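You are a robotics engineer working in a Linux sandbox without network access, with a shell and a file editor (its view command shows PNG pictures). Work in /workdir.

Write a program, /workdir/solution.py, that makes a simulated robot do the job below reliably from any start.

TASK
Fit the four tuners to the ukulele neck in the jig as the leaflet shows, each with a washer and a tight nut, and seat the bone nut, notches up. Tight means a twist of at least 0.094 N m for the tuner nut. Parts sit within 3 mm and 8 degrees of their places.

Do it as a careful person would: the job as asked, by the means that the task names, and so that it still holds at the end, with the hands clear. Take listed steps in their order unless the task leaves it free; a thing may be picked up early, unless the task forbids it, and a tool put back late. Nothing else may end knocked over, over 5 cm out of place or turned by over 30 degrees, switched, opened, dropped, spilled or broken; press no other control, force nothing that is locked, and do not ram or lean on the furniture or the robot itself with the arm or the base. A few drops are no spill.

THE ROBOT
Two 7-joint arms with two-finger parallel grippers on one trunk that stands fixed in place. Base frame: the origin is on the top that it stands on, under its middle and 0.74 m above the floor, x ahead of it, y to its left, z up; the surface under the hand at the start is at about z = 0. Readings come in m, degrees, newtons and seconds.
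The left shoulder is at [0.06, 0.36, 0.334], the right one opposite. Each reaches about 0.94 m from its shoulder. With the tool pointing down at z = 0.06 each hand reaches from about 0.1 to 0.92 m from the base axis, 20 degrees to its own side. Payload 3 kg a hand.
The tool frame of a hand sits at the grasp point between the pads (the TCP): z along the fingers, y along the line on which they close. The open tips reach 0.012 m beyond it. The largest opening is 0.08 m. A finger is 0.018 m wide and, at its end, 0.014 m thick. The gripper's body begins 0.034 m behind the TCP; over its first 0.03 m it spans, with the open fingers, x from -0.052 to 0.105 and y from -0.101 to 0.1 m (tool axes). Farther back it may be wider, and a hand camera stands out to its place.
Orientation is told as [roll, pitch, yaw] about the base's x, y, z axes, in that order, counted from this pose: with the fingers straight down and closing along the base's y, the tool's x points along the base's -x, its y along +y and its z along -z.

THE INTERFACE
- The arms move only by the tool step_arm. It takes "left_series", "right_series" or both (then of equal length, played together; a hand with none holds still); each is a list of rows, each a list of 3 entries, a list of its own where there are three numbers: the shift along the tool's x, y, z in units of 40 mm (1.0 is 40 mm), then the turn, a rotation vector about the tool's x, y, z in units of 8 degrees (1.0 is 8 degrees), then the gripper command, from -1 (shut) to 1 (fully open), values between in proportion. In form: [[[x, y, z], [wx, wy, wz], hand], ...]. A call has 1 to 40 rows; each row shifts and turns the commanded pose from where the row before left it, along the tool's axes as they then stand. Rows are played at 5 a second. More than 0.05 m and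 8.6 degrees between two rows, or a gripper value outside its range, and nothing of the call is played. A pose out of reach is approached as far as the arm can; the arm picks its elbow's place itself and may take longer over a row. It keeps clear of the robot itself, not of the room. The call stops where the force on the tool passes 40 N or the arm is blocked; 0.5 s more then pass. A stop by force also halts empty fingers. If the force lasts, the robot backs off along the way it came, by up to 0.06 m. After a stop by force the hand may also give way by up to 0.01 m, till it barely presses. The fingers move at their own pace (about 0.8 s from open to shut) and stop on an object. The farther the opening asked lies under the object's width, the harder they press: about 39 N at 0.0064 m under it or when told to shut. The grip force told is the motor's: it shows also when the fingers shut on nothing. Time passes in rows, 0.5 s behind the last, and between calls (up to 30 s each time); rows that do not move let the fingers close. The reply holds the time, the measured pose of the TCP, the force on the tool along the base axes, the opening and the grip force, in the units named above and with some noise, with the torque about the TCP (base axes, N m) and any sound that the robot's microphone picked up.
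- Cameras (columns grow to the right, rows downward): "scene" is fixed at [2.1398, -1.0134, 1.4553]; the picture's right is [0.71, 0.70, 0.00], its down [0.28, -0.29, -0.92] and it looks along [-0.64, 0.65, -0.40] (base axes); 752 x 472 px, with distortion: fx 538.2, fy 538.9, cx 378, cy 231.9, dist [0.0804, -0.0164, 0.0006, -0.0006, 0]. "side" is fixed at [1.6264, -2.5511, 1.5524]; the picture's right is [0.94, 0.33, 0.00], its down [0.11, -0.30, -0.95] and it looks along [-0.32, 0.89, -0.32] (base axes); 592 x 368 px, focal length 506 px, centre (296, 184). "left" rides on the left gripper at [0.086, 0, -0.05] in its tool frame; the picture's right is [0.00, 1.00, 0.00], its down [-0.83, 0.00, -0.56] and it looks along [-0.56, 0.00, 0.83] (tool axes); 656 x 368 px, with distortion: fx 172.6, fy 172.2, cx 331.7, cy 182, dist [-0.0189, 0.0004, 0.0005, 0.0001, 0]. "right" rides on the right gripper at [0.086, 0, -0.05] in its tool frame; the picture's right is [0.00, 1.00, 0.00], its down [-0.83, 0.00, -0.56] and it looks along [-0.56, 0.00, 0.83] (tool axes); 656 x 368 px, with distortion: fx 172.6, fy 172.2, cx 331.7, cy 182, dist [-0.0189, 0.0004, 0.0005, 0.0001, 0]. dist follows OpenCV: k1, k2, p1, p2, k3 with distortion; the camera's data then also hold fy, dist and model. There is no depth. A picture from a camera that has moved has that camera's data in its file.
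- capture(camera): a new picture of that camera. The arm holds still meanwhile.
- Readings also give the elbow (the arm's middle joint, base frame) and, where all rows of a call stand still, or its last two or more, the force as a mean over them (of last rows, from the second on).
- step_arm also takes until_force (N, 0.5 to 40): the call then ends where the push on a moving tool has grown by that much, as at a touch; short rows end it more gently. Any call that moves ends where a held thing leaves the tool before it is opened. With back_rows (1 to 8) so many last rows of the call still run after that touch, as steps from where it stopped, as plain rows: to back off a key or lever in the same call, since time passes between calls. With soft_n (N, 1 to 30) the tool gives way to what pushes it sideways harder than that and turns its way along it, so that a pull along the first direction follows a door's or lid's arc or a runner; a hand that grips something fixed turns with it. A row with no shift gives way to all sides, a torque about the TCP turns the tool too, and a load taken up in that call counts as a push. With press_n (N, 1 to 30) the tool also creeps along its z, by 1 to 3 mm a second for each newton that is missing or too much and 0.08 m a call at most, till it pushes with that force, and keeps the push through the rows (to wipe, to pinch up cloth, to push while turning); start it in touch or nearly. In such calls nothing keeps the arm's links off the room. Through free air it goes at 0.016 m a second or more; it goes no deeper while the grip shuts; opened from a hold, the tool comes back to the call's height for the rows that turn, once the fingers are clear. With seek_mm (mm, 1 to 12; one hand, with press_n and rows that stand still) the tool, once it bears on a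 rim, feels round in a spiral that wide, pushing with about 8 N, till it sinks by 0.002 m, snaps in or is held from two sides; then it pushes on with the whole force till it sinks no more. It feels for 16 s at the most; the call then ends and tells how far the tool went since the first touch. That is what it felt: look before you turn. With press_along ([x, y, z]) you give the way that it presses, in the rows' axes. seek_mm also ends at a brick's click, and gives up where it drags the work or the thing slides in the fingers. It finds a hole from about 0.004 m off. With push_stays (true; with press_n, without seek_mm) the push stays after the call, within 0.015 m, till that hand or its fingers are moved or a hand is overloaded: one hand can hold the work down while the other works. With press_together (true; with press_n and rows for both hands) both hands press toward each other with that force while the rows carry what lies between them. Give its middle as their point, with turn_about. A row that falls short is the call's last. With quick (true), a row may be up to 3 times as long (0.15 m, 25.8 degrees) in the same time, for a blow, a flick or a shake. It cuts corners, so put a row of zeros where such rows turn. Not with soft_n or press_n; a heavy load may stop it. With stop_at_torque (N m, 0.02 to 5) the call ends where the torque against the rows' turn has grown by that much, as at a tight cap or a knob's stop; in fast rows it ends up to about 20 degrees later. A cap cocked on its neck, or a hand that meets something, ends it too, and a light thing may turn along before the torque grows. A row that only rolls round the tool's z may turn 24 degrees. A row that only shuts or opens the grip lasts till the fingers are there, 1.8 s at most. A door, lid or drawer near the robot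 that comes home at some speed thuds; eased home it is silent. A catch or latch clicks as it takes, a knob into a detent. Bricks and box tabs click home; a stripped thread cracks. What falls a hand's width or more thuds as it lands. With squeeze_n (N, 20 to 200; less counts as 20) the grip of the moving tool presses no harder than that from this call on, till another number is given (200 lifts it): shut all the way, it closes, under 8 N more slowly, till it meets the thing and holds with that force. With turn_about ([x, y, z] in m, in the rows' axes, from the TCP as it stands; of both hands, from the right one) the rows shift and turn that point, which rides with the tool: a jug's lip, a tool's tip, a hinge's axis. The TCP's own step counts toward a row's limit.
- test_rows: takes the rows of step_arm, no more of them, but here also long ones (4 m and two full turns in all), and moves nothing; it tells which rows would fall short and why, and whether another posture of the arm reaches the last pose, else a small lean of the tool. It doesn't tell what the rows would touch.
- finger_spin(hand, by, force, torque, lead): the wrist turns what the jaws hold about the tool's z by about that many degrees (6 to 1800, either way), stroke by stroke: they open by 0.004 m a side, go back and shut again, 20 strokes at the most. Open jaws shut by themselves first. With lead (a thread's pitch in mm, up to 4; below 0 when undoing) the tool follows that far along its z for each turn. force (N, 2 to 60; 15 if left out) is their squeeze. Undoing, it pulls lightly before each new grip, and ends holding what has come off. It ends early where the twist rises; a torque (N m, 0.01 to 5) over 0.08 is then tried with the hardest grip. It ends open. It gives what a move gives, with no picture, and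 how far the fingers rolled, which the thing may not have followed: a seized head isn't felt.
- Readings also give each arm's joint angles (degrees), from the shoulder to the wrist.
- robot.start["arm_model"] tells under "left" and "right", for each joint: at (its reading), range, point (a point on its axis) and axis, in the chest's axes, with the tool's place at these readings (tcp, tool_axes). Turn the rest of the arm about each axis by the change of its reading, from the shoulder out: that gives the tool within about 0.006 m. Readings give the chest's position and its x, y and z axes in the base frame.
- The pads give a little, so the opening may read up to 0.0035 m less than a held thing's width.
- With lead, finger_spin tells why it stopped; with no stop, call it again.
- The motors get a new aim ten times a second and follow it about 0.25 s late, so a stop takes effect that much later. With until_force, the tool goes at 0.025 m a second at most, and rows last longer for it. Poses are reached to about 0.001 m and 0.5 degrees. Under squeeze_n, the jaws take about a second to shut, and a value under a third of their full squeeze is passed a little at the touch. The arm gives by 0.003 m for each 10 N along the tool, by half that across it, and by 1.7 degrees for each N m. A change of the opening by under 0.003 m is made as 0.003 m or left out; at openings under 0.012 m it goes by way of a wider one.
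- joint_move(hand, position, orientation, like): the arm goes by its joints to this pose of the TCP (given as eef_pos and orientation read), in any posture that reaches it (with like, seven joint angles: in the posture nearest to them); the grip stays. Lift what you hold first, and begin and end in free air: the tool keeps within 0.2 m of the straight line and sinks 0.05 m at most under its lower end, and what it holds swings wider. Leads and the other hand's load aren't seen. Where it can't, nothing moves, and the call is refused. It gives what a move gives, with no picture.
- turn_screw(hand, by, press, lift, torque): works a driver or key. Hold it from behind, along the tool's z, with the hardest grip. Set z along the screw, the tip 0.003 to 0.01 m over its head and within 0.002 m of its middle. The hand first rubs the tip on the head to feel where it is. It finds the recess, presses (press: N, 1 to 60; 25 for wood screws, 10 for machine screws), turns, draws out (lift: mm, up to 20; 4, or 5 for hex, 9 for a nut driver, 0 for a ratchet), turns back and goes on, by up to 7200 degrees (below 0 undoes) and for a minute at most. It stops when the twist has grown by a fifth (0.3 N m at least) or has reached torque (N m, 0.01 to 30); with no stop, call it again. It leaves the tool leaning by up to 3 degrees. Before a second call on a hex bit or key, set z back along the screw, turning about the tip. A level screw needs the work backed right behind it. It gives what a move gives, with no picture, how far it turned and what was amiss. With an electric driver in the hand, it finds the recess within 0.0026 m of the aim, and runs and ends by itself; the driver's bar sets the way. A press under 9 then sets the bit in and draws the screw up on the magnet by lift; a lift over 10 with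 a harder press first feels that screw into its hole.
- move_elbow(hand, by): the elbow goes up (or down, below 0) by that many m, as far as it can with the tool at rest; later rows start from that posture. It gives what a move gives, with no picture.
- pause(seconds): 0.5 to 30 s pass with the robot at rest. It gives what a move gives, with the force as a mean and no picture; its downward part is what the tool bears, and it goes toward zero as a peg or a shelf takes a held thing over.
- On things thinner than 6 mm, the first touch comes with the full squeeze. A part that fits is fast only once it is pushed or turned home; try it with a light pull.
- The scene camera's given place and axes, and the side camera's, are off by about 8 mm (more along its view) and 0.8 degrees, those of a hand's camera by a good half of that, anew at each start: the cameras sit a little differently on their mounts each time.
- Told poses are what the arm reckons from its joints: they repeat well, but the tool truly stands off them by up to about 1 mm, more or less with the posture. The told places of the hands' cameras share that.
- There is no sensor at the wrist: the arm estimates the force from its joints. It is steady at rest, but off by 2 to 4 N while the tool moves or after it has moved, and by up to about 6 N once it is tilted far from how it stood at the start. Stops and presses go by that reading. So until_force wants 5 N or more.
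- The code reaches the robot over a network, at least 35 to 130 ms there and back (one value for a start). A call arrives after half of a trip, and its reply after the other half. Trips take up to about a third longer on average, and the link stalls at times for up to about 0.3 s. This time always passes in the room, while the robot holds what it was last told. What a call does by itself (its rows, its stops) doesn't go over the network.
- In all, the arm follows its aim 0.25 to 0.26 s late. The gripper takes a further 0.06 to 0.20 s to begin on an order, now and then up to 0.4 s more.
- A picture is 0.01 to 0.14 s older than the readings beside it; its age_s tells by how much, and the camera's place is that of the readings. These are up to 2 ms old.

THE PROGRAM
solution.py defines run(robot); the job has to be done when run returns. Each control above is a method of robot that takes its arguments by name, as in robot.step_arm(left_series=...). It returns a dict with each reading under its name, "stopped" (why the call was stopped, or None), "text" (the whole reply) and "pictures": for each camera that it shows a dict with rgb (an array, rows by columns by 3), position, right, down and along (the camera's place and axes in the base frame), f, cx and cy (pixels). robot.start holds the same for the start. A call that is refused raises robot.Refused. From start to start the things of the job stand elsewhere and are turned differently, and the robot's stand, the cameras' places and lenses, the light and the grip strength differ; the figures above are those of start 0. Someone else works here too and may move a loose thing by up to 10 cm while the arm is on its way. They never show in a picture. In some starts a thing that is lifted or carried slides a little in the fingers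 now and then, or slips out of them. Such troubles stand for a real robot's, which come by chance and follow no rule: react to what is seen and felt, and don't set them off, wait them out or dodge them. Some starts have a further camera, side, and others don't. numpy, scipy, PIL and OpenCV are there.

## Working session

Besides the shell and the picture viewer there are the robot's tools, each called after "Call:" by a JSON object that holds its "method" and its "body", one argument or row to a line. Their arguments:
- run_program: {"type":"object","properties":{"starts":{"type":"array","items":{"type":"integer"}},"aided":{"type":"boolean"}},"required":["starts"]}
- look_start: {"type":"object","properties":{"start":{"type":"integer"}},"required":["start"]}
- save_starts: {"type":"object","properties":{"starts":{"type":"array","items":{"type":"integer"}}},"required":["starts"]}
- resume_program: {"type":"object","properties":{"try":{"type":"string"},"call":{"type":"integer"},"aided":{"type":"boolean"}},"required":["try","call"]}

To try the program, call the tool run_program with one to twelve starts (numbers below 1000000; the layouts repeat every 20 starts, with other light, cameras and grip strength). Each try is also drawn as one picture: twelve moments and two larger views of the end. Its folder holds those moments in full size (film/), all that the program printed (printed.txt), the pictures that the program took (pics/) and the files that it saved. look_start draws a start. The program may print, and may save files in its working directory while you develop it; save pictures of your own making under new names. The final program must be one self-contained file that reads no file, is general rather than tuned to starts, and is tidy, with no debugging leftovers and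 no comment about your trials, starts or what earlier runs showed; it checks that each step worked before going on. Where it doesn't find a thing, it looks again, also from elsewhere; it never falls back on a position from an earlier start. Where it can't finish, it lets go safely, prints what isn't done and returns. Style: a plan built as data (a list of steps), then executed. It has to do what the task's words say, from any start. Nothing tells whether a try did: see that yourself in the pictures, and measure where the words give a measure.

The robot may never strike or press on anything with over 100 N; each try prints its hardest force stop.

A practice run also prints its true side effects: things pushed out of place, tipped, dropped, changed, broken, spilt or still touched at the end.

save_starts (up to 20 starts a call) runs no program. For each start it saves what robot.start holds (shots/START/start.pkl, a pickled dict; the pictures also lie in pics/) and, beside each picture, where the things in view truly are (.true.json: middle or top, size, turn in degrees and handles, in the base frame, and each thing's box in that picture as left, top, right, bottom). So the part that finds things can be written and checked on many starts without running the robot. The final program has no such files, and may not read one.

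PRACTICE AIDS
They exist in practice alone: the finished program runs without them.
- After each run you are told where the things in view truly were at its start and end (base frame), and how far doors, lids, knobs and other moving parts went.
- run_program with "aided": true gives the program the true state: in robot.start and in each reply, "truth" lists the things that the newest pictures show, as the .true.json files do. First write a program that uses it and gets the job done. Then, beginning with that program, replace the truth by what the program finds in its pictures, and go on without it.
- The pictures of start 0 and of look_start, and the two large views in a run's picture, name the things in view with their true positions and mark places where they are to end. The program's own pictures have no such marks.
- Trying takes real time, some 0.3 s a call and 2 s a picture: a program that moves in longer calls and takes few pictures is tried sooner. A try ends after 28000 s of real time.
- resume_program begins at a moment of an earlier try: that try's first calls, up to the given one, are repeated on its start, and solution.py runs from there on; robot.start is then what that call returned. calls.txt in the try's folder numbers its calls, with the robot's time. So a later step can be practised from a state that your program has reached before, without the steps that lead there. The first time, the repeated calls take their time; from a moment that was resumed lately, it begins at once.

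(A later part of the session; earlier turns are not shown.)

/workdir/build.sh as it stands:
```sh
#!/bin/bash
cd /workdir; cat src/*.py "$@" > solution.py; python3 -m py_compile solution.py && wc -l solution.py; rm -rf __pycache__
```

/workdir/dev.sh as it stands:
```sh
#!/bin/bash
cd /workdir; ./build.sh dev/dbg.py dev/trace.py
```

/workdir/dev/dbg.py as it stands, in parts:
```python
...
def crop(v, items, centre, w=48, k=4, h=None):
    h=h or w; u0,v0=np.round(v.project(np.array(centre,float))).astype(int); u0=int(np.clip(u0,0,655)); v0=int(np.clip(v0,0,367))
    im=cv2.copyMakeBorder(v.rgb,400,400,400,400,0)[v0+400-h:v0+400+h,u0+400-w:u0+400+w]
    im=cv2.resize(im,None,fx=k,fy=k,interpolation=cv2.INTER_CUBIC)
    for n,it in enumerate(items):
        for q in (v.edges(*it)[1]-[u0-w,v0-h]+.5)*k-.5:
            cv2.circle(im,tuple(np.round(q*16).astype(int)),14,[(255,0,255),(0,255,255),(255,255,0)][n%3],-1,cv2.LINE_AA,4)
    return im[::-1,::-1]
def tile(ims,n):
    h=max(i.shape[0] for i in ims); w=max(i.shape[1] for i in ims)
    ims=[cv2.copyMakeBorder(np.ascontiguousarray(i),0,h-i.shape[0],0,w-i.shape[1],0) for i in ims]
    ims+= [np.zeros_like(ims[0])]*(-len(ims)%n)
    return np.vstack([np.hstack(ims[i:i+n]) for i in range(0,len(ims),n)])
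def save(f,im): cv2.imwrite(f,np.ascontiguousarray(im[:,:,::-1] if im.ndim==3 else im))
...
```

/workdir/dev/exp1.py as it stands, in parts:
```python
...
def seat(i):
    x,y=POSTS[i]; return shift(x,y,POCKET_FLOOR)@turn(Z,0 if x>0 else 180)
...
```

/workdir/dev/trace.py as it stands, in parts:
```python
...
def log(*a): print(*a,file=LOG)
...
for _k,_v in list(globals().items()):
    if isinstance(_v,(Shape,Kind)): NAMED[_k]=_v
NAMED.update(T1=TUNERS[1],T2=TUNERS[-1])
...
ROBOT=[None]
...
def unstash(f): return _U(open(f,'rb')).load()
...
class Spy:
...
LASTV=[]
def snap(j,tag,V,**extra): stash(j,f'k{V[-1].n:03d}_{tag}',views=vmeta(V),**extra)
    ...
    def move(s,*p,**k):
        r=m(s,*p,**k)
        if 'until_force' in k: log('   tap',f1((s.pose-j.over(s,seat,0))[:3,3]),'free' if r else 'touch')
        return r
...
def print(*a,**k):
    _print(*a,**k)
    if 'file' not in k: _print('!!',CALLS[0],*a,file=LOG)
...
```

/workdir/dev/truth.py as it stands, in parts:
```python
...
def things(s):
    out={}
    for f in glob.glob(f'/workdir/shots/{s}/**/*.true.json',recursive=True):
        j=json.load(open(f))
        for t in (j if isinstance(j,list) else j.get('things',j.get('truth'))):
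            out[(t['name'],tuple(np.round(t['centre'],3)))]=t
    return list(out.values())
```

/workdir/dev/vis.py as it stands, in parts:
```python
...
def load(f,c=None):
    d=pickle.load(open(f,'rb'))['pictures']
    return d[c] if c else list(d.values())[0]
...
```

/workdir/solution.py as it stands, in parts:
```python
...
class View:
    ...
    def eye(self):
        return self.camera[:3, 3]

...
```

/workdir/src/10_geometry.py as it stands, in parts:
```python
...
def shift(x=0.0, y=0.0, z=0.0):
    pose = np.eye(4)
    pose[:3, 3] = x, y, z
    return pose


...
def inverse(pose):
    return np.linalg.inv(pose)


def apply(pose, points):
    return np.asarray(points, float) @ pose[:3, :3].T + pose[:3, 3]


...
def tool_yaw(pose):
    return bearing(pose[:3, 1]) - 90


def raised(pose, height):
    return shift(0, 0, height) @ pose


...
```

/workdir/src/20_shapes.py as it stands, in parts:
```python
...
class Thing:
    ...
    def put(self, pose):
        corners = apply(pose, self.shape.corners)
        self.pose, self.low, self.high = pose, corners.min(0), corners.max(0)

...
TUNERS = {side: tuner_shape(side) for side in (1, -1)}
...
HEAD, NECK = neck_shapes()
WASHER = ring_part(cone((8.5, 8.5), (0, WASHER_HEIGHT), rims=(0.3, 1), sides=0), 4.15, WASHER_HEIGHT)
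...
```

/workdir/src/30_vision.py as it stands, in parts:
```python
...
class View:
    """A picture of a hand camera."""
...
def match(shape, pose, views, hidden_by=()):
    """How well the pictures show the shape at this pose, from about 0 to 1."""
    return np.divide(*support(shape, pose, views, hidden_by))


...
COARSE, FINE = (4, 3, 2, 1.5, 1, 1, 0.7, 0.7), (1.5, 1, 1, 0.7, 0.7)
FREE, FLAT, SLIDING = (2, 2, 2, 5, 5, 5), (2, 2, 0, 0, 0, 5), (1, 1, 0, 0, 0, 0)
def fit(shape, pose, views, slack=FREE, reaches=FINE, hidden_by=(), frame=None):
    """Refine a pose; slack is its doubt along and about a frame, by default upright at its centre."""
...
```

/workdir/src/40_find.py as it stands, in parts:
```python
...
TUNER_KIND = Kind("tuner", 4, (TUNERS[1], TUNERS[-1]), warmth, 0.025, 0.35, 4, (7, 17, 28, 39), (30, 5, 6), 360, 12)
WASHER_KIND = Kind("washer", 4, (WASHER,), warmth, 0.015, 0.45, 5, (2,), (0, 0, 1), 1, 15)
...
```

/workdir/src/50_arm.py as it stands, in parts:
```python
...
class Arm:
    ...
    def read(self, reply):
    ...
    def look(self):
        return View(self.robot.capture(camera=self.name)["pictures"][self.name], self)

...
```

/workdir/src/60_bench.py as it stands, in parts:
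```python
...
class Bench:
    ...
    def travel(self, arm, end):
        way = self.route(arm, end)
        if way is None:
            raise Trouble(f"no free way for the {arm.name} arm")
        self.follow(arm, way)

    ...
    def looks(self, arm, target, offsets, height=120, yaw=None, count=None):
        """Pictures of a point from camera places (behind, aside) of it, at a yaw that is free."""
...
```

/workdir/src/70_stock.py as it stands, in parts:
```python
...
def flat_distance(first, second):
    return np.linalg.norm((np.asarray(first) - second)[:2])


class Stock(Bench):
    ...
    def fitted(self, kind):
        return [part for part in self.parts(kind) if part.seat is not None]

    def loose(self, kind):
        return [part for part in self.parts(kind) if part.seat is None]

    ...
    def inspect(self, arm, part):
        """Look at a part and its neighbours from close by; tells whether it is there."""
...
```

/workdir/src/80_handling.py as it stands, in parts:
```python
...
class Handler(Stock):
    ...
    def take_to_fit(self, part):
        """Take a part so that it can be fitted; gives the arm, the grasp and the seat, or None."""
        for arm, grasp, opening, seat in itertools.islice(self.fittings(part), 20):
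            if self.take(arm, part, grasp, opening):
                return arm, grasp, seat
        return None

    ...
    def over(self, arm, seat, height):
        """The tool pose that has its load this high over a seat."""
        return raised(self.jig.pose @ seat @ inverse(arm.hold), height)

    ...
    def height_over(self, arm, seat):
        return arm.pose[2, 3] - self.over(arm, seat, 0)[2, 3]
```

Call:
{"method": "run_program", "body": {
  "starts": [19,6],
  "aided": true
}}

```text
start 19: the program crashed; ended at 0 s after 0 calls; force stops 0; side effects: none; picture: runs/030_start19/film.png
truly, at the start (base frame, m): ukulele tuner middle [0.466, -0.29, 0.032], turned 36.0 degrees; ukulele tuner middle [0.529, -0.268, 0.032], turned 100.0 degrees; ukulele tuner middle [0.386, -0.341, 0.032], turned -45.0 degrees; ukulele tuner middle [0.45, -0.401, 0.022], turned 95.0 degrees; ukulele neck middle [0.59, 0.012, 0.038], turned 90.0 degrees; brass tuner washer middle [0.425, 0.268, 0.019], turned 90.0 degrees; brass tuner washer middle [0.425, 0.314, 0.019], turned 90.0 degrees; brass tuner washer middle [0.379, 0.268, 0.019], turned 90.0 degrees; brass tuner washer middle [0.379, 0.314, 0.019], turned 90.0 degrees; white bone nut middle [0.638, 0.298, 0.015], turned -46.0 degrees; tuner nut middle [0.457, 0.407, 0.003], turned -110.0 degrees; tuner nut middle [0.599, 0.261, 0.013], turned 59.0 degrees; tuner nut middle [0.633, 0.394, 0.003], turned -154.0 degrees; tuner nut middle [0.424, 0.341, 0.013], turned -112.0 degrees; maple neck jig middle [0.425, 0.01, 0.033], turned 90.0 degrees; ukulele board middle [0.495, 0.01, 0.024], turned 90.0 degrees
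truly, at the end (base frame, m): ukulele tuner middle [0.466, -0.29, 0.032], turned 36.0 degrees; ukulele tuner middle [0.529, -0.268, 0.032], turned 100.0 degrees; ukulele tuner middle [0.386, -0.341, 0.032], turned -45.0 degrees; ukulele tuner middle [0.45, -0.401, 0.022], turned 95.0 degrees; ukulele neck middle [0.59, 0.012, 0.038], turned 90.0 degrees; brass tuner washer middle [0.425, 0.268, 0.019], turned 90.0 degrees; brass tuner washer middle [0.425, 0.314, 0.019], turned 90.0 degrees; brass tuner washer middle [0.379, 0.268, 0.019], turned 90.0 degrees; brass tuner washer middle [0.379, 0.314, 0.019], turned 90.0 degrees; white bone nut middle [0.638, 0.298, 0.015], turned -46.0 degrees; tuner nut middle [0.457, 0.407, 0.003], turned -110.0 degrees; tuner nut middle [0.599, 0.261, 0.013], turned 59.0 degrees; tuner nut middle [0.633, 0.394, 0.003], turned -154.0 degrees; tuner nut middle [0.424, 0.341, 0.013], turned -112.0 degrees; maple neck jig middle [0.425, 0.01, 0.033], turned 90.0 degrees; ukulele board middle [0.495, 0.01, 0.024], turned 90.0 degrees
Traceback (most recent call last):
  File "solution.py", line 1824, in run
    if robot.start.get('pictures') and not robot.start.get('time_s'): return _run(robot)
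                                                                             ~~~~^^^^^^^
  File "solution.py", line 1676, in run
    if not carry_out(job, step):
           ~~~~~~~~~^^^^^^^^^^^
  File "solution.py", line 1816, in carry_out
    n=PLAN.index(step) if step in PLAN else 99; stash(j,'step%02d'%n); log(f'== {n} {step.name} call {CALLS[0]} real {_time.time()-T0:.0f}'); return _carry(j,step)
                                                ~~~~~^^^^^^^^^^^^^^^^
  File "solution.py", line 1735, in stash
    _P(open(name+'.pkl','wb')).dump(dict(job=j,**extra)); j.left.reply,j.right.reply=r
    ~~~~~~~~~~~~~~~~~~~~~~~~~~~~~~~^^^^^^^^^^^^^^^^^^^^^
_pickle.PicklingError: Can't pickle <class '<run_path>.Job'>: import of module '<run_path>' failed

start 6: the program crashed; ended at 0 s after 0 calls; force stops 0; side effects: none; picture: runs/030_start6/film.png
truly, at the start (base frame, m): ukulele tuner middle [0.558, -0.226, 0.032], turned 129.0 degrees; ukulele tuner middle [0.47, -0.203, 0.032], turned -107.0 degrees; ukulele tuner middle [0.477, -0.344, 0.022], turned -162.0 degrees; ukulele tuner middle [0.329, -0.285, 0.032], turned 58.0 degrees; ukulele neck middle [0.54, 0.062, 0.038], turned 90.0 degrees; brass tuner washer middle [0.375, 0.318, 0.019], turned 90.0 degrees; brass tuner washer middle [0.375, 0.364, 0.019], turned 90.0 degrees; brass tuner washer middle [0.329, 0.318, 0.019], turned 90.0 degrees; brass tuner washer middle [0.329, 0.364, 0.019], turned 90.0 degrees; white bone nut middle [0.492, 0.386, 0.015], turned 23.0 degrees; tuner nut middle [0.554, 0.318, 0.013], turned 57.0 degrees; tuner nut middle [0.602, 0.45, 0.003], turned -179.0 degrees; tuner nut middle [0.337, 0.455, 0.003], turned 89.0 degrees; tuner nut middle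 [0.369, 0.455, 0.003], turned -3.0 degrees; ukulele board middle [0.445, 0.06, 0.024], turned 90.0 degrees; maple neck jig middle [0.375, 0.06, 0.033], turned 90.0 degrees
truly, at the end (base frame, m): ukulele tuner middle [0.558, -0.226, 0.032], turned 129.0 degrees; ukulele tuner middle [0.47, -0.203, 0.032], turned -107.0 degrees; ukulele tuner middle [0.477, -0.344, 0.022], turned -162.0 degrees; ukulele tuner middle [0.329, -0.285, 0.032], turned 58.0 degrees; ukulele neck middle [0.54, 0.062, 0.038], turned 90.0 degrees; brass tuner washer middle [0.375, 0.318, 0.019], turned 90.0 degrees; brass tuner washer middle [0.375, 0.364, 0.019], turned 90.0 degrees; brass tuner washer middle [0.329, 0.318, 0.019], turned 90.0 degrees; brass tuner washer middle [0.329, 0.364, 0.019], turned 90.0 degrees; white bone nut middle [0.492, 0.386, 0.015], turned 23.0 degrees; tuner nut middle [0.554, 0.318, 0.013], turned 57.0 degrees; tuner nut middle [0.602, 0.45, 0.003], turned -179.0 degrees; tuner nut middle [0.337, 0.455, 0.003], turned 89.0 degrees; tuner nut middle [0.369, 0.455, 0.003], turned -3.0 degrees; ukulele board middle [0.445, 0.06, 0.024], turned 90.0 degrees; maple neck jig middle [0.375, 0.06, 0.033], turned 90.0 degrees
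Traceback (most recent call last):
  File "solution.py", line 1824, in run
    if robot.start.get('pictures') and not robot.start.get('time_s'): return _run(robot)
                                                                             ~~~~^^^^^^^
  File "solution.py", line 1676, in run
    if not carry_out(job, step):
           ~~~~~~~~~^^^^^^^^^^^
  File "solution.py", line 1816, in carry_out
    n=PLAN.index(step) if step in PLAN else 99; stash(j,'step%02d'%n); log(f'== {n} {step.name} call {CALLS[0]} real {_time.time()-T0:.0f}'); return _carry(j,step)
                                                ~~~~~^^^^^^^^^^^^^^^^
  File "solution.py", line 1735, in stash
    _P(open(name+'.pkl','wb')).dump(dict(job=j,**extra)); j.left.reply,j.right.reply=r
    ~~~~~~~~~~~~~~~~~~~~~~~~~~~~~~~^^^^^^^^^^^^^^^^^^^^^
_pickle.PicklingError: Can't pickle <class '<run_path>.Job'>: import of module '<run_path>' failed
```

```bash
cd /workdir && sed -i 's/if isinstance(_v,(Shape,Kind)): NAMED\[_k\]=_v/if isinstance(_v,(Shape,Kind)) or _k in ("Job","Arm","Thing"): NAMED[_k]=_v/' dev/trace.py && ./dev.sh && cat > /tmp/t.py <<'E'
import runpy,pickle,os
os.makedirs('/tmp/w',exist_ok=True); os.chdir('/tmp/w')
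g=runpy.run_path('/workdir/solution.py')
class R:
    start=pickle.load(open('/workdir/shots/0/start.pkl','rb'))
    class Refused(Exception): pass
r=R(); g['ROBOT'][0]=r; j=g['Job'](r); j.things=[g['Thing'](g['NUT'],g['np'].eye(4),g['NUT_KIND'])]; j.last_seen[g['NUT_KIND']]=1; g['stash'](j,'x'); print(g['unstash']('x.pkl')['job'].things[0].kind.name,os.path.getsize('x.pkl'))
E
python3 /tmp/t.py
```

```text
1829 solution.py
nut 1986
```

Call:
{"method": "run_program", "body": {
  "starts": [19],
  "aided": true
}}

```text
start 19: the program ran to its end; ended at 599 s after 501 calls; force stops 0; side effects: none; picture: runs/031_start19/film.png
truly, at the start (base frame, m): ukulele tuner middle [0.466, -0.29, 0.032], turned 36.0 degrees; ukulele tuner middle [0.529, -0.268, 0.032], turned 100.0 degrees; ukulele tuner middle [0.386, -0.341, 0.032], turned -45.0 degrees; ukulele tuner middle [0.45, -0.401, 0.022], turned 95.0 degrees; ukulele neck middle [0.59, 0.012, 0.038], turned 90.0 degrees; brass tuner washer middle [0.425, 0.268, 0.019], turned 90.0 degrees; brass tuner washer middle [0.425, 0.314, 0.019], turned 90.0 degrees; brass tuner washer middle [0.379, 0.268, 0.019], turned 90.0 degrees; brass tuner washer middle [0.379, 0.314, 0.019], turned 90.0 degrees; white bone nut middle [0.638, 0.298, 0.015], turned -46.0 degrees; tuner nut middle [0.457, 0.407, 0.003], turned -110.0 degrees; tuner nut middle [0.599, 0.261, 0.013], turned 59.0 degrees; tuner nut middle [0.633, 0.394, 0.003], turned -154.0 degrees; tuner nut middle [0.424, 0.341, 0.013], turned -112.0 degrees; maple neck jig middle [0.425, 0.01, 0.033], turned 90.0 degrees; ukulele board middle [0.495, 0.01, 0.024], turned 90.0 degrees
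truly, at the end (base frame, m): ukulele tuner middle [0.458, -0.115, 0.069], turned 90.0 degrees; ukulele tuner middle [0.457, -0.161, 0.069], turned 90.0 degrees; ukulele tuner middle [0.394, -0.115, 0.069], turned 89.0 degrees; ukulele tuner middle [0.393, -0.161, 0.069], turned 90.0 degrees; ukulele neck middle [0.428, 0.013, 0.05], turned 89.0 degrees; brass tuner washer middle [0.407, -0.117, 0.073], turned 156.0 degrees; brass tuner washer middle [0.406, -0.162, 0.073], turned 36.0 degrees; brass tuner washer middle [0.379, 0.268, 0.019], turned 90.0 degrees; white bone nut middle [0.638, 0.298, 0.015], turned -46.0 degrees; tuner nut middle [0.457, 0.407, 0.003], turned -110.0 degrees; tuner nut middle [0.599, 0.261, 0.013], turned 59.0 degrees; tuner nut middle [0.633, 0.394, 0.003], turned -154.0 degrees; tuner nut middle [0.424, 0.341, 0.013], turned -112.0 degrees
truly, parts that move: brown carton right bottom flap turns from 90 (shut) to 0 (open) degrees: 1 at the start, 1 to 1 on the way, 1 at the end; brown carton left bottom flap turns from 90 (shut) to 0 (open) degrees: -1.1 at the start, -1.1 to -1.1 on the way, -1.1 at the end
put on washer 3: the part does not go into its place
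put on washer 3: there is no room to take hold of the part
put on washer 3: the washer is not seen in its place
put on washer 3: the washer is not seen in its place
put on washer 3: the jaws did not close on the part
put on washer 3: the jaws did not close on the part
Not done: put on washer 3; put on washer 4; screw on and tighten nut 1; screw on and tighten nut 2; screw on and tighten nut 3; screw on and tighten nut 4; seat the bone nut
```

```bash
cd /workdir && cut -c1-170 runs/031_start19/log.txt
```

```text
== 0 find the jig and the neck call 0 real 0
 fixtures jig [424.09   9.23   0.  ] yaw 0.3 tilt 0.0 0.66 neck (165.9 0.0 -11.0) y-0 t1 s0.00 true+1.6 0.72 leaf (214.0 35.6) 0.37
== 1 calibrate the left camera call 11 real 19
 cal left [424.5    9.68   0.  ] yaw -0.1 tilt 0.0 0.83
== 2 find the small parts call 28 real 39
 survey (70.0 350.0 10.0)
  noticed 13 washer (-0.2 303.4 18.0) y11 t0 s0.80 true+1.0
  noticed 13 washer (-23.7 211.4 21.8) y-14 t31 s0.73 true+53.1
  noticed 13 washer (-0.0 257.1 18.0) y-2 t0 s0.70 true+1.2
  noticed 13 washer (-46.1 304.0 18.0) y-12 t0 s0.68 true+46.4
  noticed 13 bone nut (213.0 287.8 18.7) y-44 t164 s0.71 true+2.2
  noticed 13 nut (-1.2 330.7 10.0) y38 t0 s0.74 true+0.8
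  noticed 13 nut (31.5 396.9 0.0) y41 t0 s0.66 true+0.8
  noticed 13 nut (207.6 384.4 0.0) y-3 t0 s0.66 true+0.6
  noticed 13 nut (173.6 251.1 10.0) y31 t0 s0.57 true+0.9
== 3 calibrate the right camera call 43 real 57
 cal right [424.95   9.93   0.  ] yaw -0.1 tilt 0.0 0.82
== 4 find the tuners call 60 real 75
 survey (70.0 -350.0 10.0)
  noticed 23 tuner (32.5 -290.1 10.0) y-54 t0 s0.60 true+1.2
  noticed 23 tuner (91.8 -282.4 10.0) y10 t0 s0.56 true+0.9
  noticed 23 tuner- (-49.4 -359.0 10.0) y47 t0 s0.55 true+1.0
  noticed 23 tuner- (38.3 -411.1 0.0) y-174 t0 s0.50 true+1.5
== 5 put in tuner 1 call 75 real 97
  look 26 tuner (32.4 -290.4 10.0) y-53 t0 s0.63 true+1.2 moved 0.3
  hover 27 m0.60 w201 (0.7 0.5 0.0)
  take right tuner True tilt 0 yaw 37 open+14 cost 0 w6.7 miss (0.0 0.0 0.0)
  jig 28 (0.1 -0.1) m0.76
  hold 28 m0.47>0.53 (-0.3 -0.0 -0.3) (-0.0 -0.4 1.1) 
   tap (0.2 -0.2 -0.2) touch
  look 31 tuner (19.7 -127.2 47.7) y-1 t1 s0.56 true+1.0 moved 0.7
== 6 put in tuner 2 call 108 real 135
  look 34 tuner (91.4 -281.8 10.0) y10 t0 s0.61 true+1.0 moved 0.7
  hover 35 m0.56 w206 (0.5 0.3 0.0)
  take right tuner True tilt 0 yaw 70 open+14 cost 0 w6.7 miss (0.0 0.0 0.4)
  jig 36 (0.3 0.2) m0.73
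  hold 36 m0.37>0.47 (-0.4 0.0 -0.5) (0.0 -0.6 -0.1) 
   tap (0.4 -0.2 -0.4) free
  look 39 tuner (20.2 -173.4 47.8) y0 t1 s0.49 true+0.1 moved 0.9
== 7 put in tuner 3 call 141 real 176
  look 42 tuner- (-49.5 -359.0 10.0) y45 t0 s0.58 true+0.9 moved 0.3
  hover 43 m0.52 w201 (-0.0 -0.3 0.0)
  take right tuner True tilt 0 yaw 0 open+14 cost 0 w6.7 miss (-0.3 0.0 0.7)
  jig 44 (0.1 -0.0) m0.74
  hold 44 m0.37>0.44 (-0.1 -0.0 -0.4) (-0.0 -1.6 -0.6) 
   tap (0.1 0.7 -0.4) touch
  look 47 tuner- (-19.3 -127.1 47.7) y179 t1 s0.53 true+0.8 moved 0.4
== 8 put in tuner 4 call 174 real 225
  look 50 tuner- (38.3 -411.2 0.0) y-175 t0 s0.52 true+1.4 moved 0.1
  hover 51 m0.51 w205 (-0.4 0.1 -0.0)
  take right tuner True tilt 0 yaw 65 open+14 cost 0 w6.7 miss (-0.5 0.0 0.9)
  jig 52 (0.6 0.1) m0.62
  hold 52 m0.40>0.42 (-0.1 -0.0 -0.4) (0.0 -0.2 -0.0) 
   tap (0.6 0.1 -0.4) touch
  look 55 tuner- (-18.9 -172.9 47.9) y-180 t0 s0.51 true+0.7 moved 0.2
== 9 make room for the neck call 207 real 266
== 10 lower the neck over the posts call 207 real 266
  jig 58 (0.2 0.1) m0.58
  neck at (165.0 0.3 -11.2) (0.1 -0.6 0.4)
  hover 59 m0.60 w276 (0.2 -0.3 0.0)
  take left neck True tilt 1 yaw -90 open+14 cost 0 w40.0 miss (0.3 0.0 -0.7)
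  watch 60 head (0.5 -0.3 40.8) (0.0 0.8 -0.3) corr (-0.8 -0.3 -1.0) m0.69
  watch 61 head (-0.7 0.0 37.9) (-0.2 0.2 -0.3) corr (0.0 -0.2 0.3) m0.67
  watch 62 head (1.0 0.2 35.1) (0.0 0.1 0.2) corr (-0.0 0.2 0.0) m0.69
  watch 63 head (1.0 0.5 24.4) (-0.0 0.2 0.2) corr (0.0 0.1 -0.3) m0.63
  watch 64 head (0.8 -0.3 14.5) (0.0 -0.1 0.1) corr (-0.1 -0.3 0.4) m0.48
  watch 65 head (0.6 -0.3 4.7) (0.1 0.3 0.2) corr (0.2 -0.2 -0.0) m0.39
  neck at (-0.2 -0.2 0.1) (-0.0 0.0 0.2)
  jig 68 (-0.2 -0.2) m0.62
== 11 put on washer 1 call 255 real 343
  look 71 washer (0.9 303.9 18.0) y-3 t0 s0.75 true+0.5 moved 0.6
  look 71 washer (0.7 257.7 18.0) y9 t0 s0.60 true+0.6 moved 0.7
  look 71 washer (-45.0 304.0 18.0) y-12 t0 s0.75 true+0.4 moved 0.2
  look 71 nut (-0.1 330.7 10.0) y-22 t0 s0.78 true+0.6 moved 0.2
  hover 72 m0.71 w68 (-0.0 -0.1 0.0)
  take left washer True tilt 0 yaw -55 open+14 cost 0 w15.7 miss (-0.2 0.0 -0.1)
  jig 73 (0.0 0.4) m0.64
  hold 73 m0.47>0.44 (-0.0 -0.0 -0.4) (-0.0 -1.2 0.0) 
   tap (0.1 -0.5 3.4) free
  look 76 washer (-18.8 -173.9 72.0) y17 t0 s0.52 true+0.2 moved 0.9
== 12 put on washer 2 call 288 real 394
  look 79 washer (-45.6 304.1 18.0) y9 t0 s0.71 true+0.8 moved 0.6
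  look 79 nut (-0.2 330.8 10.0) y38 t0 s0.78 true+0.6 moved 0.1
  hover 80 m0.71 w68 (-0.2 -0.1 0.0)
  take left washer True tilt 0 yaw -51 open+14 cost 0 w15.9 miss (0.4 0.0 -0.4)
  jig 81 (-0.1 0.5) m0.60
  hold 81 m0.29>0.50 (-0.1 0.0 -1.2) (0.0 1.3 -0.0) CHANGED (-2.5 -0.0 0.2)(0.0 2.4 -0.0)
   tap (0.2 -0.4 3.2) free
  look 84 washer (19.1 -127.1 72.0) y-2 t0 s0.52 true+0.4 moved 0.2
== 13 put on washer 3 call 321 real 440
  look 87 washer (0.8 258.1 18.0) y3 t0 s0.72 true+0.3 moved 1.1
  look 87 washer (-21.3 212.4 20.6) y-16 t38 s0.75 true+51.5 moved 2.3
  hover 88 m0.54 w65 (-0.5 -0.2 0.0)
  take left washer True tilt 15 yaw -57 open+14 cost 8 w15.4 miss (-0.0 0.0 0.6)
  jig 89 (0.1 0.8) m0.52
  hold 89 m0.38>0.42 (-0.1 0.0 -0.5) (0.0 4.4 0.0) CHANGED (-2.4 0.0 -2.6)(-0.0 19.1 0.0)
   tap (0.4 -0.8 20.8) touch
   tap (1.1 0.6 18.9) touch
   tap (-0.4 0.2 13.1) touch
   tap (-0.4 0.3 12.7) touch
   tap (-0.9 0.4 12.6) touch
   tap (0.2 -1.4 14.2) touch
   tap (1.5 0.8 12.5) touch
   tap (0.9 0.3 13.7) touch
   tap (0.8 1.8 13.0) touch
   tap (-1.4 0.5 12.7) touch
   tap (-1.9 -0.4 12.9) touch
   tap (-1.4 -0.7 13.6) touch
   tap (0.1 -0.9 12.8) touch
   tap (0.9 -0.6 13.2) touch
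!! 369 put on washer 3: the part does not go into its place
  set aside washer (56.7 298.7 16.2) y79 t34 s0.72 true+431.0
  look 92 washer (-16.7 211.1 23.1) y-57 t84 s0.75 true+55.8 moved 5.2
!! 385 put on washer 3: there is no room to take hold of the part
  look 95 washer (56.7 298.9 10.0) y13 t0 s0.89 true+0.5 moved 6.1
  hover 96 m0.82 w68 (-0.4 -0.3 0.0)
  take left washer True tilt 0 yaw -61 open+14 cost 40 w14.9 miss (0.2 0.0 -0.0)
  jig 97 (0.4 -0.6) m0.53
  hold 97 m0.16>0.22 (-0.0 0.0 -0.2) (-0.0 -1.9 0.0) CHANGED (1.7 0.0 -6.8)(0.0 2.0 0.0)
   tap (0.4 -0.9 7.0) touch
   tap (0.9 -1.0 7.0) touch
   tap (-0.0 -0.8 7.0) touch
   tap (-0.7 -0.5 6.8) touch
  look 100 washer (-22.5 -137.4 72.0) y-5 t0 s0.53 true+0.9 moved 11.0
!! 425 put on washer 3: the washer is not seen in its place
  look 103 washer (-21.8 -137.4 72.0) y-25 t0 s0.69 true+0.4 moved 0.7
  hover 104 m0.80 w66 (0.2 -0.1 0.0)
  take right washer True tilt 0 yaw 65 open+14 cost 40 w14.9 miss (0.3 0.0 0.1)
  jig 105 (-0.1 0.6) m0.55
  hold 105 m0.47>0.47 (0.1 -0.0 0.0) (-0.0 0.3 0.0) 
   tap (1.0 0.2 3.1) free
  look 108 washer (-28.1 -125.3 81.6) y-178 t71 s0.57 true+14.3 moved 13.5
!! 461 put on washer 3: the washer is not seen in its place
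  look 111 washer (-16.9 200.7 82.1) y-4 t32 s0.45 true+90.7 moved 60.4
  hover 112 m0.33 w59 (-0.1 0.4 0.0)
!! 480 put on washer 3: the jaws did not close on the part
  look 115 washer (-3.1 199.8 89.0) y-62 t66 s0.54 true+101.0 moved 15.4
  hover 116 m0.36 w54 (1.9 -0.8 0.0)
!! 498 put on washer 3: the jaws did not close on the part
!! 498 Not done: put on washer 3; put on washer 4; screw on and tighten nut 1; screw on and tighten nut 2; screw on and tighten nut 3; screw on and tighten nut 4; seat th
== 99 let go call 498 real 841
== 20 move the hands clear call 499 real 843
end real 845 calls 501
```

```bash
cd /workdir && cat > dev/snap.py <<'E'
exec(open('/workdir/dev/lib.py').read())
NAMED={k:v for k,v in globals().items() if isinstance(v,(Shape,Kind)) or k in ('Job','Arm','Thing')}; NAMED.update(T1=TUNERS[1],T2=TUNERS[-1])
class _U(pickle.Unpickler):
    def persistent_load(self,k): return None if k=='robot' else NAMED[k]
def rd(run): return glob.glob(f'/workdir/runs/{run}*')[0]
def pics(run): return sorted(f for f in glob.glob(rd(run)+'/pics/*.png') if not f.split('/')[-1].startswith('000'))
def snapf(f):
    d=_U(open(f,'rb')).load(); j=d['job']; V=[]; P=sorted(p for p in glob.glob(f.rsplit('/',1)[0]+'/pics/*.png') if not p.split('/')[-1].startswith('000'))
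    for m in d.get('views',[]):
        p=P[m['n']-1]; js=json.load(open(p[:-3]+'json')); js['rgb']=cv2.imread(p)[:,:,::-1].copy(); a=getattr(j,m['name']); o=a.pose,a.opening; a.pose,a.opening=m['tool'],m['opening']; V.append(View(js,a)); a.pose,a.opening=o
    return j,V
def SN(run,n,tag=''): return snapf(sorted(glob.glob(rd(run)+f'/k{n:03d}_{tag}*.pkl'))[0])
def f1(v): return '('+' '.join('%.1f'%x for x in np.ravel(v))+')'
def holder(j): return j.left if j.left.load else j.right
E
cat > /tmp/b.py <<'E'
exec(open('/workdir/dev/snap.py').read())
ims=[]
for n in (73,81,89,97,105):
    j,V=SN('031_start19',n,'hold'); a=holder(j); p=a.load
    ims+=[crop(V[0],[],p.centre-(0,0,6),w=30,k=8,h=34)]
    ims+=[crop(V[0],[(p.shape,p.pose)]+[(t.shape,t.pose,[j.neck]) for t in j.fitted(TUNER_KIND)],p.centre-(0,0,6),w=30,k=8,h=34)]
save('v/a.png',cv2.resize(tile(ims[0::2]+ims[1::2],5),None,fx=.75,fy=.75,interpolation=cv2.INTER_AREA))
E
python3 /tmp/b.py; ls runs/031_start19/pics | sed -n '9,12p'
```

```text
006_right.json
006_right.png
009_right.json
009_right.png
```

View /workdir/v/a.png

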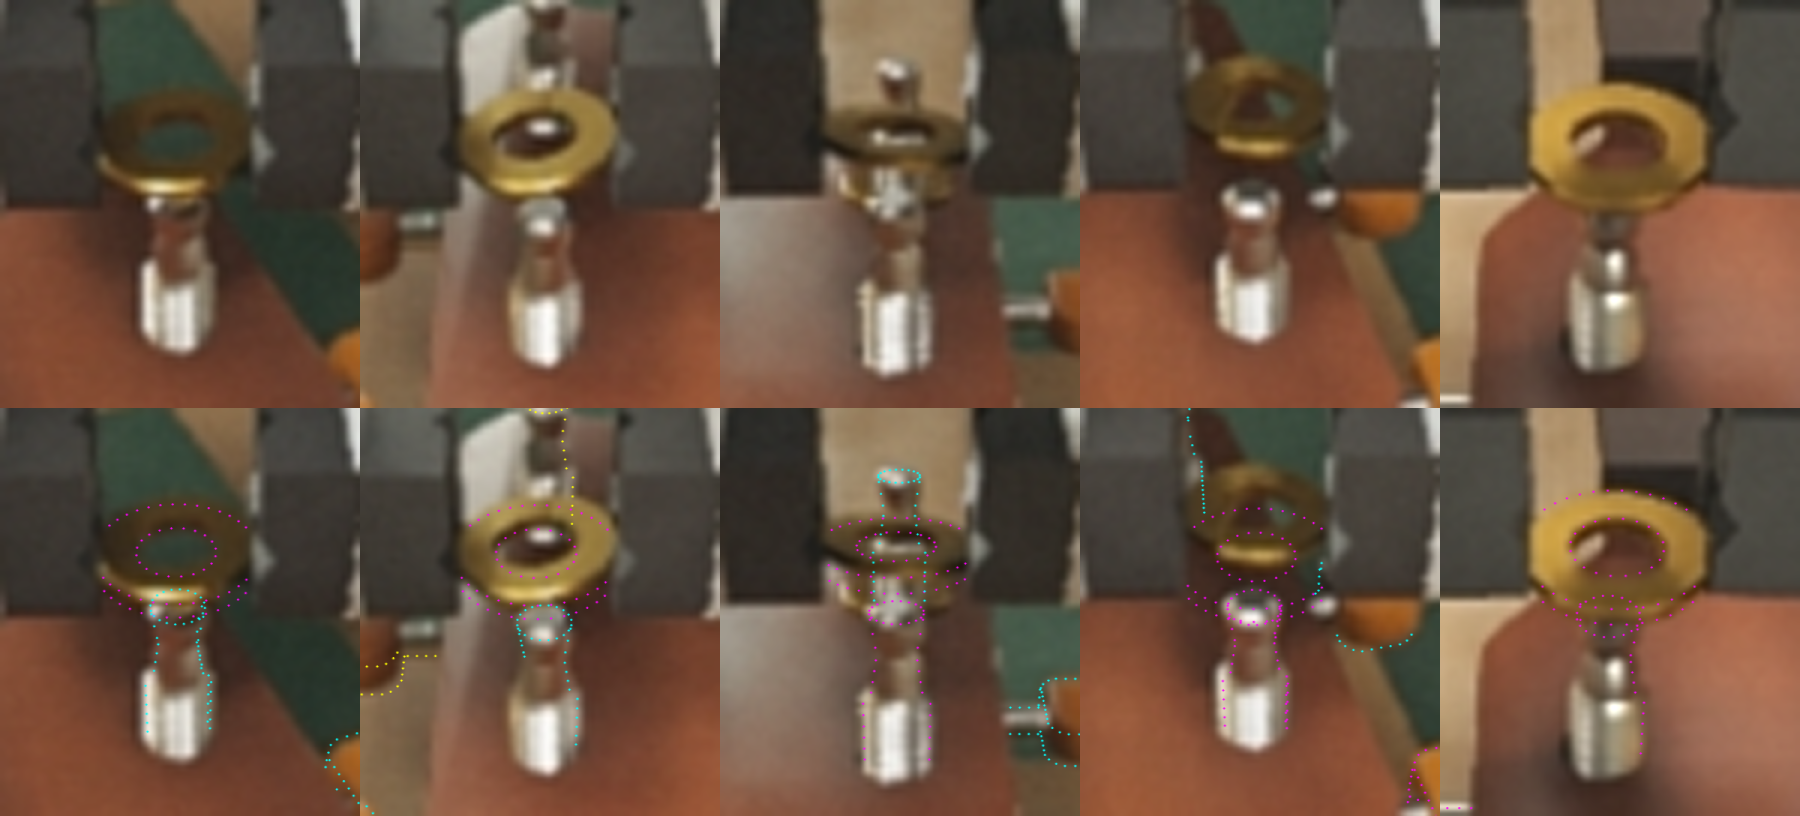

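```bash
cd /workdir && cat > dev/x1.py <<'E'

def run(robot):
    global T0; T0=_time.time(); ROBOT[0]=robot=Spy(robot)
    j=unstash('/workdir/runs/031_start19/step11.pkl')['job']; a=j.left; ims=[]
    part=j.loose(WASHER_KIND)[0]; j.inspect(a,part)
    def plumb(shape,pose,point,yaw,hid,h=105):
        V=j.looks(a,point,[(0,0)],h,yaw); q=fit(shape,pose,V,SLIDING,FINE,hid); log('plumb',yaw,round(tool_yaw(a.pose)),f1((q-pose)[:2,3]),'%.2f'%match(shape,q,V,hid)); ims.append(crop(V[0],[(shape,q,hid)],point,24,7)); return q
    for yaw in (30,-10,-130,-90,-55): q=plumb(WASHER,part.pose,part.centre,yaw,[])
    part.put(q); arm,grasp,seat=j.take_to_fit(part)
    post=min(j.fitted(TUNER_KIND),key=lambda t:flat_distance(t.seat[:3,3],seat[:3,3])); w=tool_yaw(j.over(a,seat,0)); log('seat',f1(seat[:3,3]),w)
    for yaw in (w+80,w+40,w-80,w-40,w):
        q=plumb(post.shape,post.pose,apply(post.pose,(0,0,24)),yaw,[j.neck]); n=fit(NECK,j.neck.pose,LASTV[-1:],(2,2,0,0,0,.5),FINE,j.fitted(TUNER_KIND)); log('   by neck',f1(apply(n,seat[:3,3])-apply(j.neck.pose,seat[:3,3])))
    d=shift(*(q-post.pose)[:2,3]); j.travel(a,d@j.over(a,seat,24))
    for dx,dy in ((0,0),(0,1),(0,-1),(1,0),(-1,0),(0,1.5),(0,-1.5),(0,2),(0,-2),(1.5,0),(-1.5,0),(2,0),(-2,0)):
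        g=d@j.over(a,seat,0)@shift(dx,dy); a.move(raised(a.aim,21-j.height_over(a,seat)),raised(g,21),stride=4); e=(inverse(d@j.over(a,seat,0))@a.pose)[:2,3]
        r=a.move(raised(g,14),stride=1,until_force=5); log('tap',dx,dy,f1(e),f1((inverse(d@j.over(a,seat,0))@a.pose)[:3,3]),r); ims.append(crop(a.look(),[(WASHER,part.pose)][:0],part.centre,24,7))
    save('dbg.png',tile(ims,6))
E
./build.sh dev/dbg.py dev/trace.py dev/x1.py
```

```text
1846 solution.py
```

Call:
{"method": "resume_program", "body": {
  "try": "031_start19",
  "call": 255
}}

```text
start 19: the program ran to its end; ended at 402 s after 101 calls; force stops 0; side effects: uk tuner3 is still touched; uk washer1 is still touched; picture: runs/032_start19/film.png
truly, at the start (base frame, m): ukulele tuner middle [0.466, -0.29, 0.032], turned 36.0 degrees; ukulele tuner middle [0.529, -0.268, 0.032], turned 100.0 degrees; ukulele tuner middle [0.386, -0.341, 0.032], turned -45.0 degrees; ukulele tuner middle [0.45, -0.401, 0.022], turned 95.0 degrees; ukulele neck middle [0.59, 0.012, 0.038], turned 90.0 degrees; brass tuner washer middle [0.425, 0.268, 0.019], turned 90.0 degrees; brass tuner washer middle [0.425, 0.314, 0.019], turned 90.0 degrees; brass tuner washer middle [0.379, 0.268, 0.019], turned 90.0 degrees; brass tuner washer middle [0.379, 0.314, 0.019], turned 90.0 degrees; white bone nut middle [0.638, 0.298, 0.015], turned -46.0 degrees; tuner nut middle [0.457, 0.407, 0.003], turned -110.0 degrees; tuner nut middle [0.599, 0.261, 0.013], turned 59.0 degrees; tuner nut middle [0.633, 0.394, 0.003], turned -154.0 degrees; tuner nut middle [0.424, 0.341, 0.013], turned -112.0 degrees; maple neck jig middle [0.425, 0.01, 0.033], turned 90.0 degrees; ukulele board middle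 [0.495, 0.01, 0.024], turned 90.0 degrees
truly, at the end (base frame, m): ukulele tuner middle [0.457, -0.116, 0.069], turned 90.0 degrees; ukulele tuner middle [0.457, -0.162, 0.069], turned 90.0 degrees; ukulele tuner middle [0.393, -0.116, 0.069], turned 90.0 degrees; ukulele tuner middle [0.393, -0.162, 0.071], turned 90.0 degrees; ukulele neck middle [0.425, 0.011, 0.051], turned 90.0 degrees; brass tuner washer middle [0.407, -0.165, 0.086], turned 60.0 degrees; white bone nut middle [0.638, 0.298, 0.015], turned -46.0 degrees; maple neck jig middle [0.425, 0.01, 0.033], turned 90.0 degrees; ukulele board middle [0.495, 0.01, 0.024], turned 90.0 degrees; ukulele leaflet middle [0.215, 0.036, 0.133], turned 90.0 degrees; blue guitar body middle [0.368, 0.01, -0.132], turned 90.0 degrees; guitar body board middle [0.368, 0.01, -0.162], turned 90.0 degrees
truly, parts that move: brown carton left bottom flap turns from 90 (shut) to 0 (open) degrees: -1.1 at the start, -1.1 to -1.1 on the way, -1.1 at the end
```

```bash
cd /workdir; cat runs/032_start19/log.txt; ls runs/032_start19 | head -50; cat dev/x1.py; wc -l src/*.py
```

```text
  look 3 washer (0.8 303.8 18.0) y20 t0 s0.73 moved 0.5
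  look 3 washer (0.6 257.7 18.0) y-2 t0 s0.65 moved 0.7
  look 3 washer (-45.2 303.7 18.0) y8 t0 s0.73 moved 0.3
  look 3 nut (-0.4 330.5 10.0) y38 t0 s0.78 moved 0.2
plumb 30 30 (-0.0 -0.2) 0.82
plumb -10 -10 (0.2 -0.4) 0.76
plumb -130 -25 (0.3 -0.3) 0.83
plumb -90 -30 (-0.0 -0.4) 0.86
plumb -55 -25 (-0.0 -0.2) 0.84
  hover 9 m0.70 w68 (-0.1 -0.0 0.0)
  take left washer True tilt 0 yaw -54 open+14 cost 0 w15.4 miss (-0.2 0.0 -0.0)
seat (-19.0 -173.0 72.0) -104.89481372638258
plumb -24.89481372638258 -25 (-0.4 0.3) 0.59
   by neck (-0.0 0.2 0.0)
plumb -64.89481372638258 -65 (-0.4 0.2) 0.63
   by neck (0.6 0.5 0.0)
plumb -184.89481372638258 -125 (-0.4 0.1) 0.63
   by neck (0.0 0.1 0.0)
plumb -144.89481372638258 -115 (-0.5 0.3) 0.66
   by neck (0.1 0.5 0.0)
plumb -104.89481372638258 -105 (-0.6 0.2) 0.65
   by neck (0.1 0.6 0.0)
tap 0 0 (-0.3 -0.7) (-0.2 -0.3 -13.0) True
tap 0 1 (-0.4 0.4) (-0.3 0.9 -13.3) True
tap 0 -1 (-0.7 -1.2) (-0.2 -1.5 -13.2) True
tap 1 0 (0.5 -0.3) (0.5 -0.0 -13.6) True
tap -1 0 (-1.3 0.1) (-1.1 0.2 -13.9) True
tap 0 1.5 (-0.1 1.2) (-0.5 1.4 -13.5) True
tap 0 -1.5 (0.1 -1.4) (-0.0 -1.9 -13.4) True
tap 0 2 (-0.3 1.9) (-0.3 2.0 -15.7) False
tap 0 -2 (0.3 -1.7) (0.0 -1.3 -15.1) False
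tap 1.5 0 (1.4 -1.0) (0.7 0.3 -15.6) False
tap -1.5 0 (-0.9 -0.4) (-1.4 0.0 -15.7) False
tap 2 0 (1.9 0.1) (1.1 0.3 -15.8) True
tap -2 0 (-2.0 0.1) (-2.1 0.0 -15.9) False
calls.txt
dbg.png
film
film.png
k003_look4.pkl
k003_look6.pkl
k003_look7.pkl
k003_look9.pkl
k009_still4.pkl
log.txt
pics
printed.txt
solution.py

def run(robot):
    global T0; T0=_time.time(); ROBOT[0]=robot=Spy(robot)
    j=unstash('/workdir/runs/031_start19/step11.pkl')['job']; a=j.left; ims=[]
    part=j.loose(WASHER_KIND)[0]; j.inspect(a,part)
    def plumb(shape,pose,point,yaw,hid,h=105):
        V=j.looks(a,point,[(0,0)],h,yaw); q=fit(shape,pose,V,SLIDING,FINE,hid); log('plumb',yaw,round(tool_yaw(a.pose)),f1((q-pose)[:2,3]),'%.2f'%match(shape,q,V,hid)); ims.append(crop(V[0],[(shape,q,hid)],point,24,7)); return q
    for yaw in (30,-10,-130,-90,-55): q=plumb(WASHER,part.pose,part.centre,yaw,[])
    part.put(q); arm,grasp,seat=j.take_to_fit(part)
    post=min(j.fitted(TUNER_KIND),key=lambda t:flat_distance(t.seat[:3,3],seat[:3,3])); w=tool_yaw(j.over(a,seat,0)); log('seat',f1(seat[:3,3]),w)
    for yaw in (w+80,w+40,w-80,w-40,w):
        q=plumb(post.shape,post.pose,apply(post.pose,(0,0,24)),yaw,[j.neck]); n=fit(NECK,j.neck.pose,LASTV[-1:],(2,2,0,0,0,.5),FINE,j.fitted(TUNER_KIND)); log('   by neck',f1(apply(n,seat[:3,3])-apply(j.neck.pose,seat[:3,3])))
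    d=shift(*(q-post.pose)[:2,3]); j.travel(a,d@j.over(a,seat,24))
    for dx,dy in ((0,0),(0,1),(0,-1),(1,0),(-1,0),(0,1.5),(0,-1.5),(0,2),(0,-2),(1.5,0),(-1.5,0),(2,0),(-2,0)):
        g=d@j.over(a,seat,0)@shift(dx,dy); a.move(raised(a.aim,21-j.height_over(a,seat)),raised(g,21),stride=4); e=(inverse(d@j.over(a,seat,0))@a.pose)[:2,3]
        r=a.move(raised(g,14),stride=1,until_force=5); log('tap',dx,dy,f1(e),f1((inverse(d@j.over(a,seat,0))@a.pose)[:3,3]),r); ims.append(crop(a.look(),[(WASHER,part.pose)][:0],part.centre,24,7))
    save('dbg.png',tile(ims,6))
  120 src/10_geometry.py
  243 src/20_shapes.py
  260 src/30_vision.py
  190 src/40_find.py
  113 src/50_arm.py
  113 src/60_bench.py
  168 src/70_stock.py
  284 src/80_handling.py
  190 src/90_job.py
 1681 total
```

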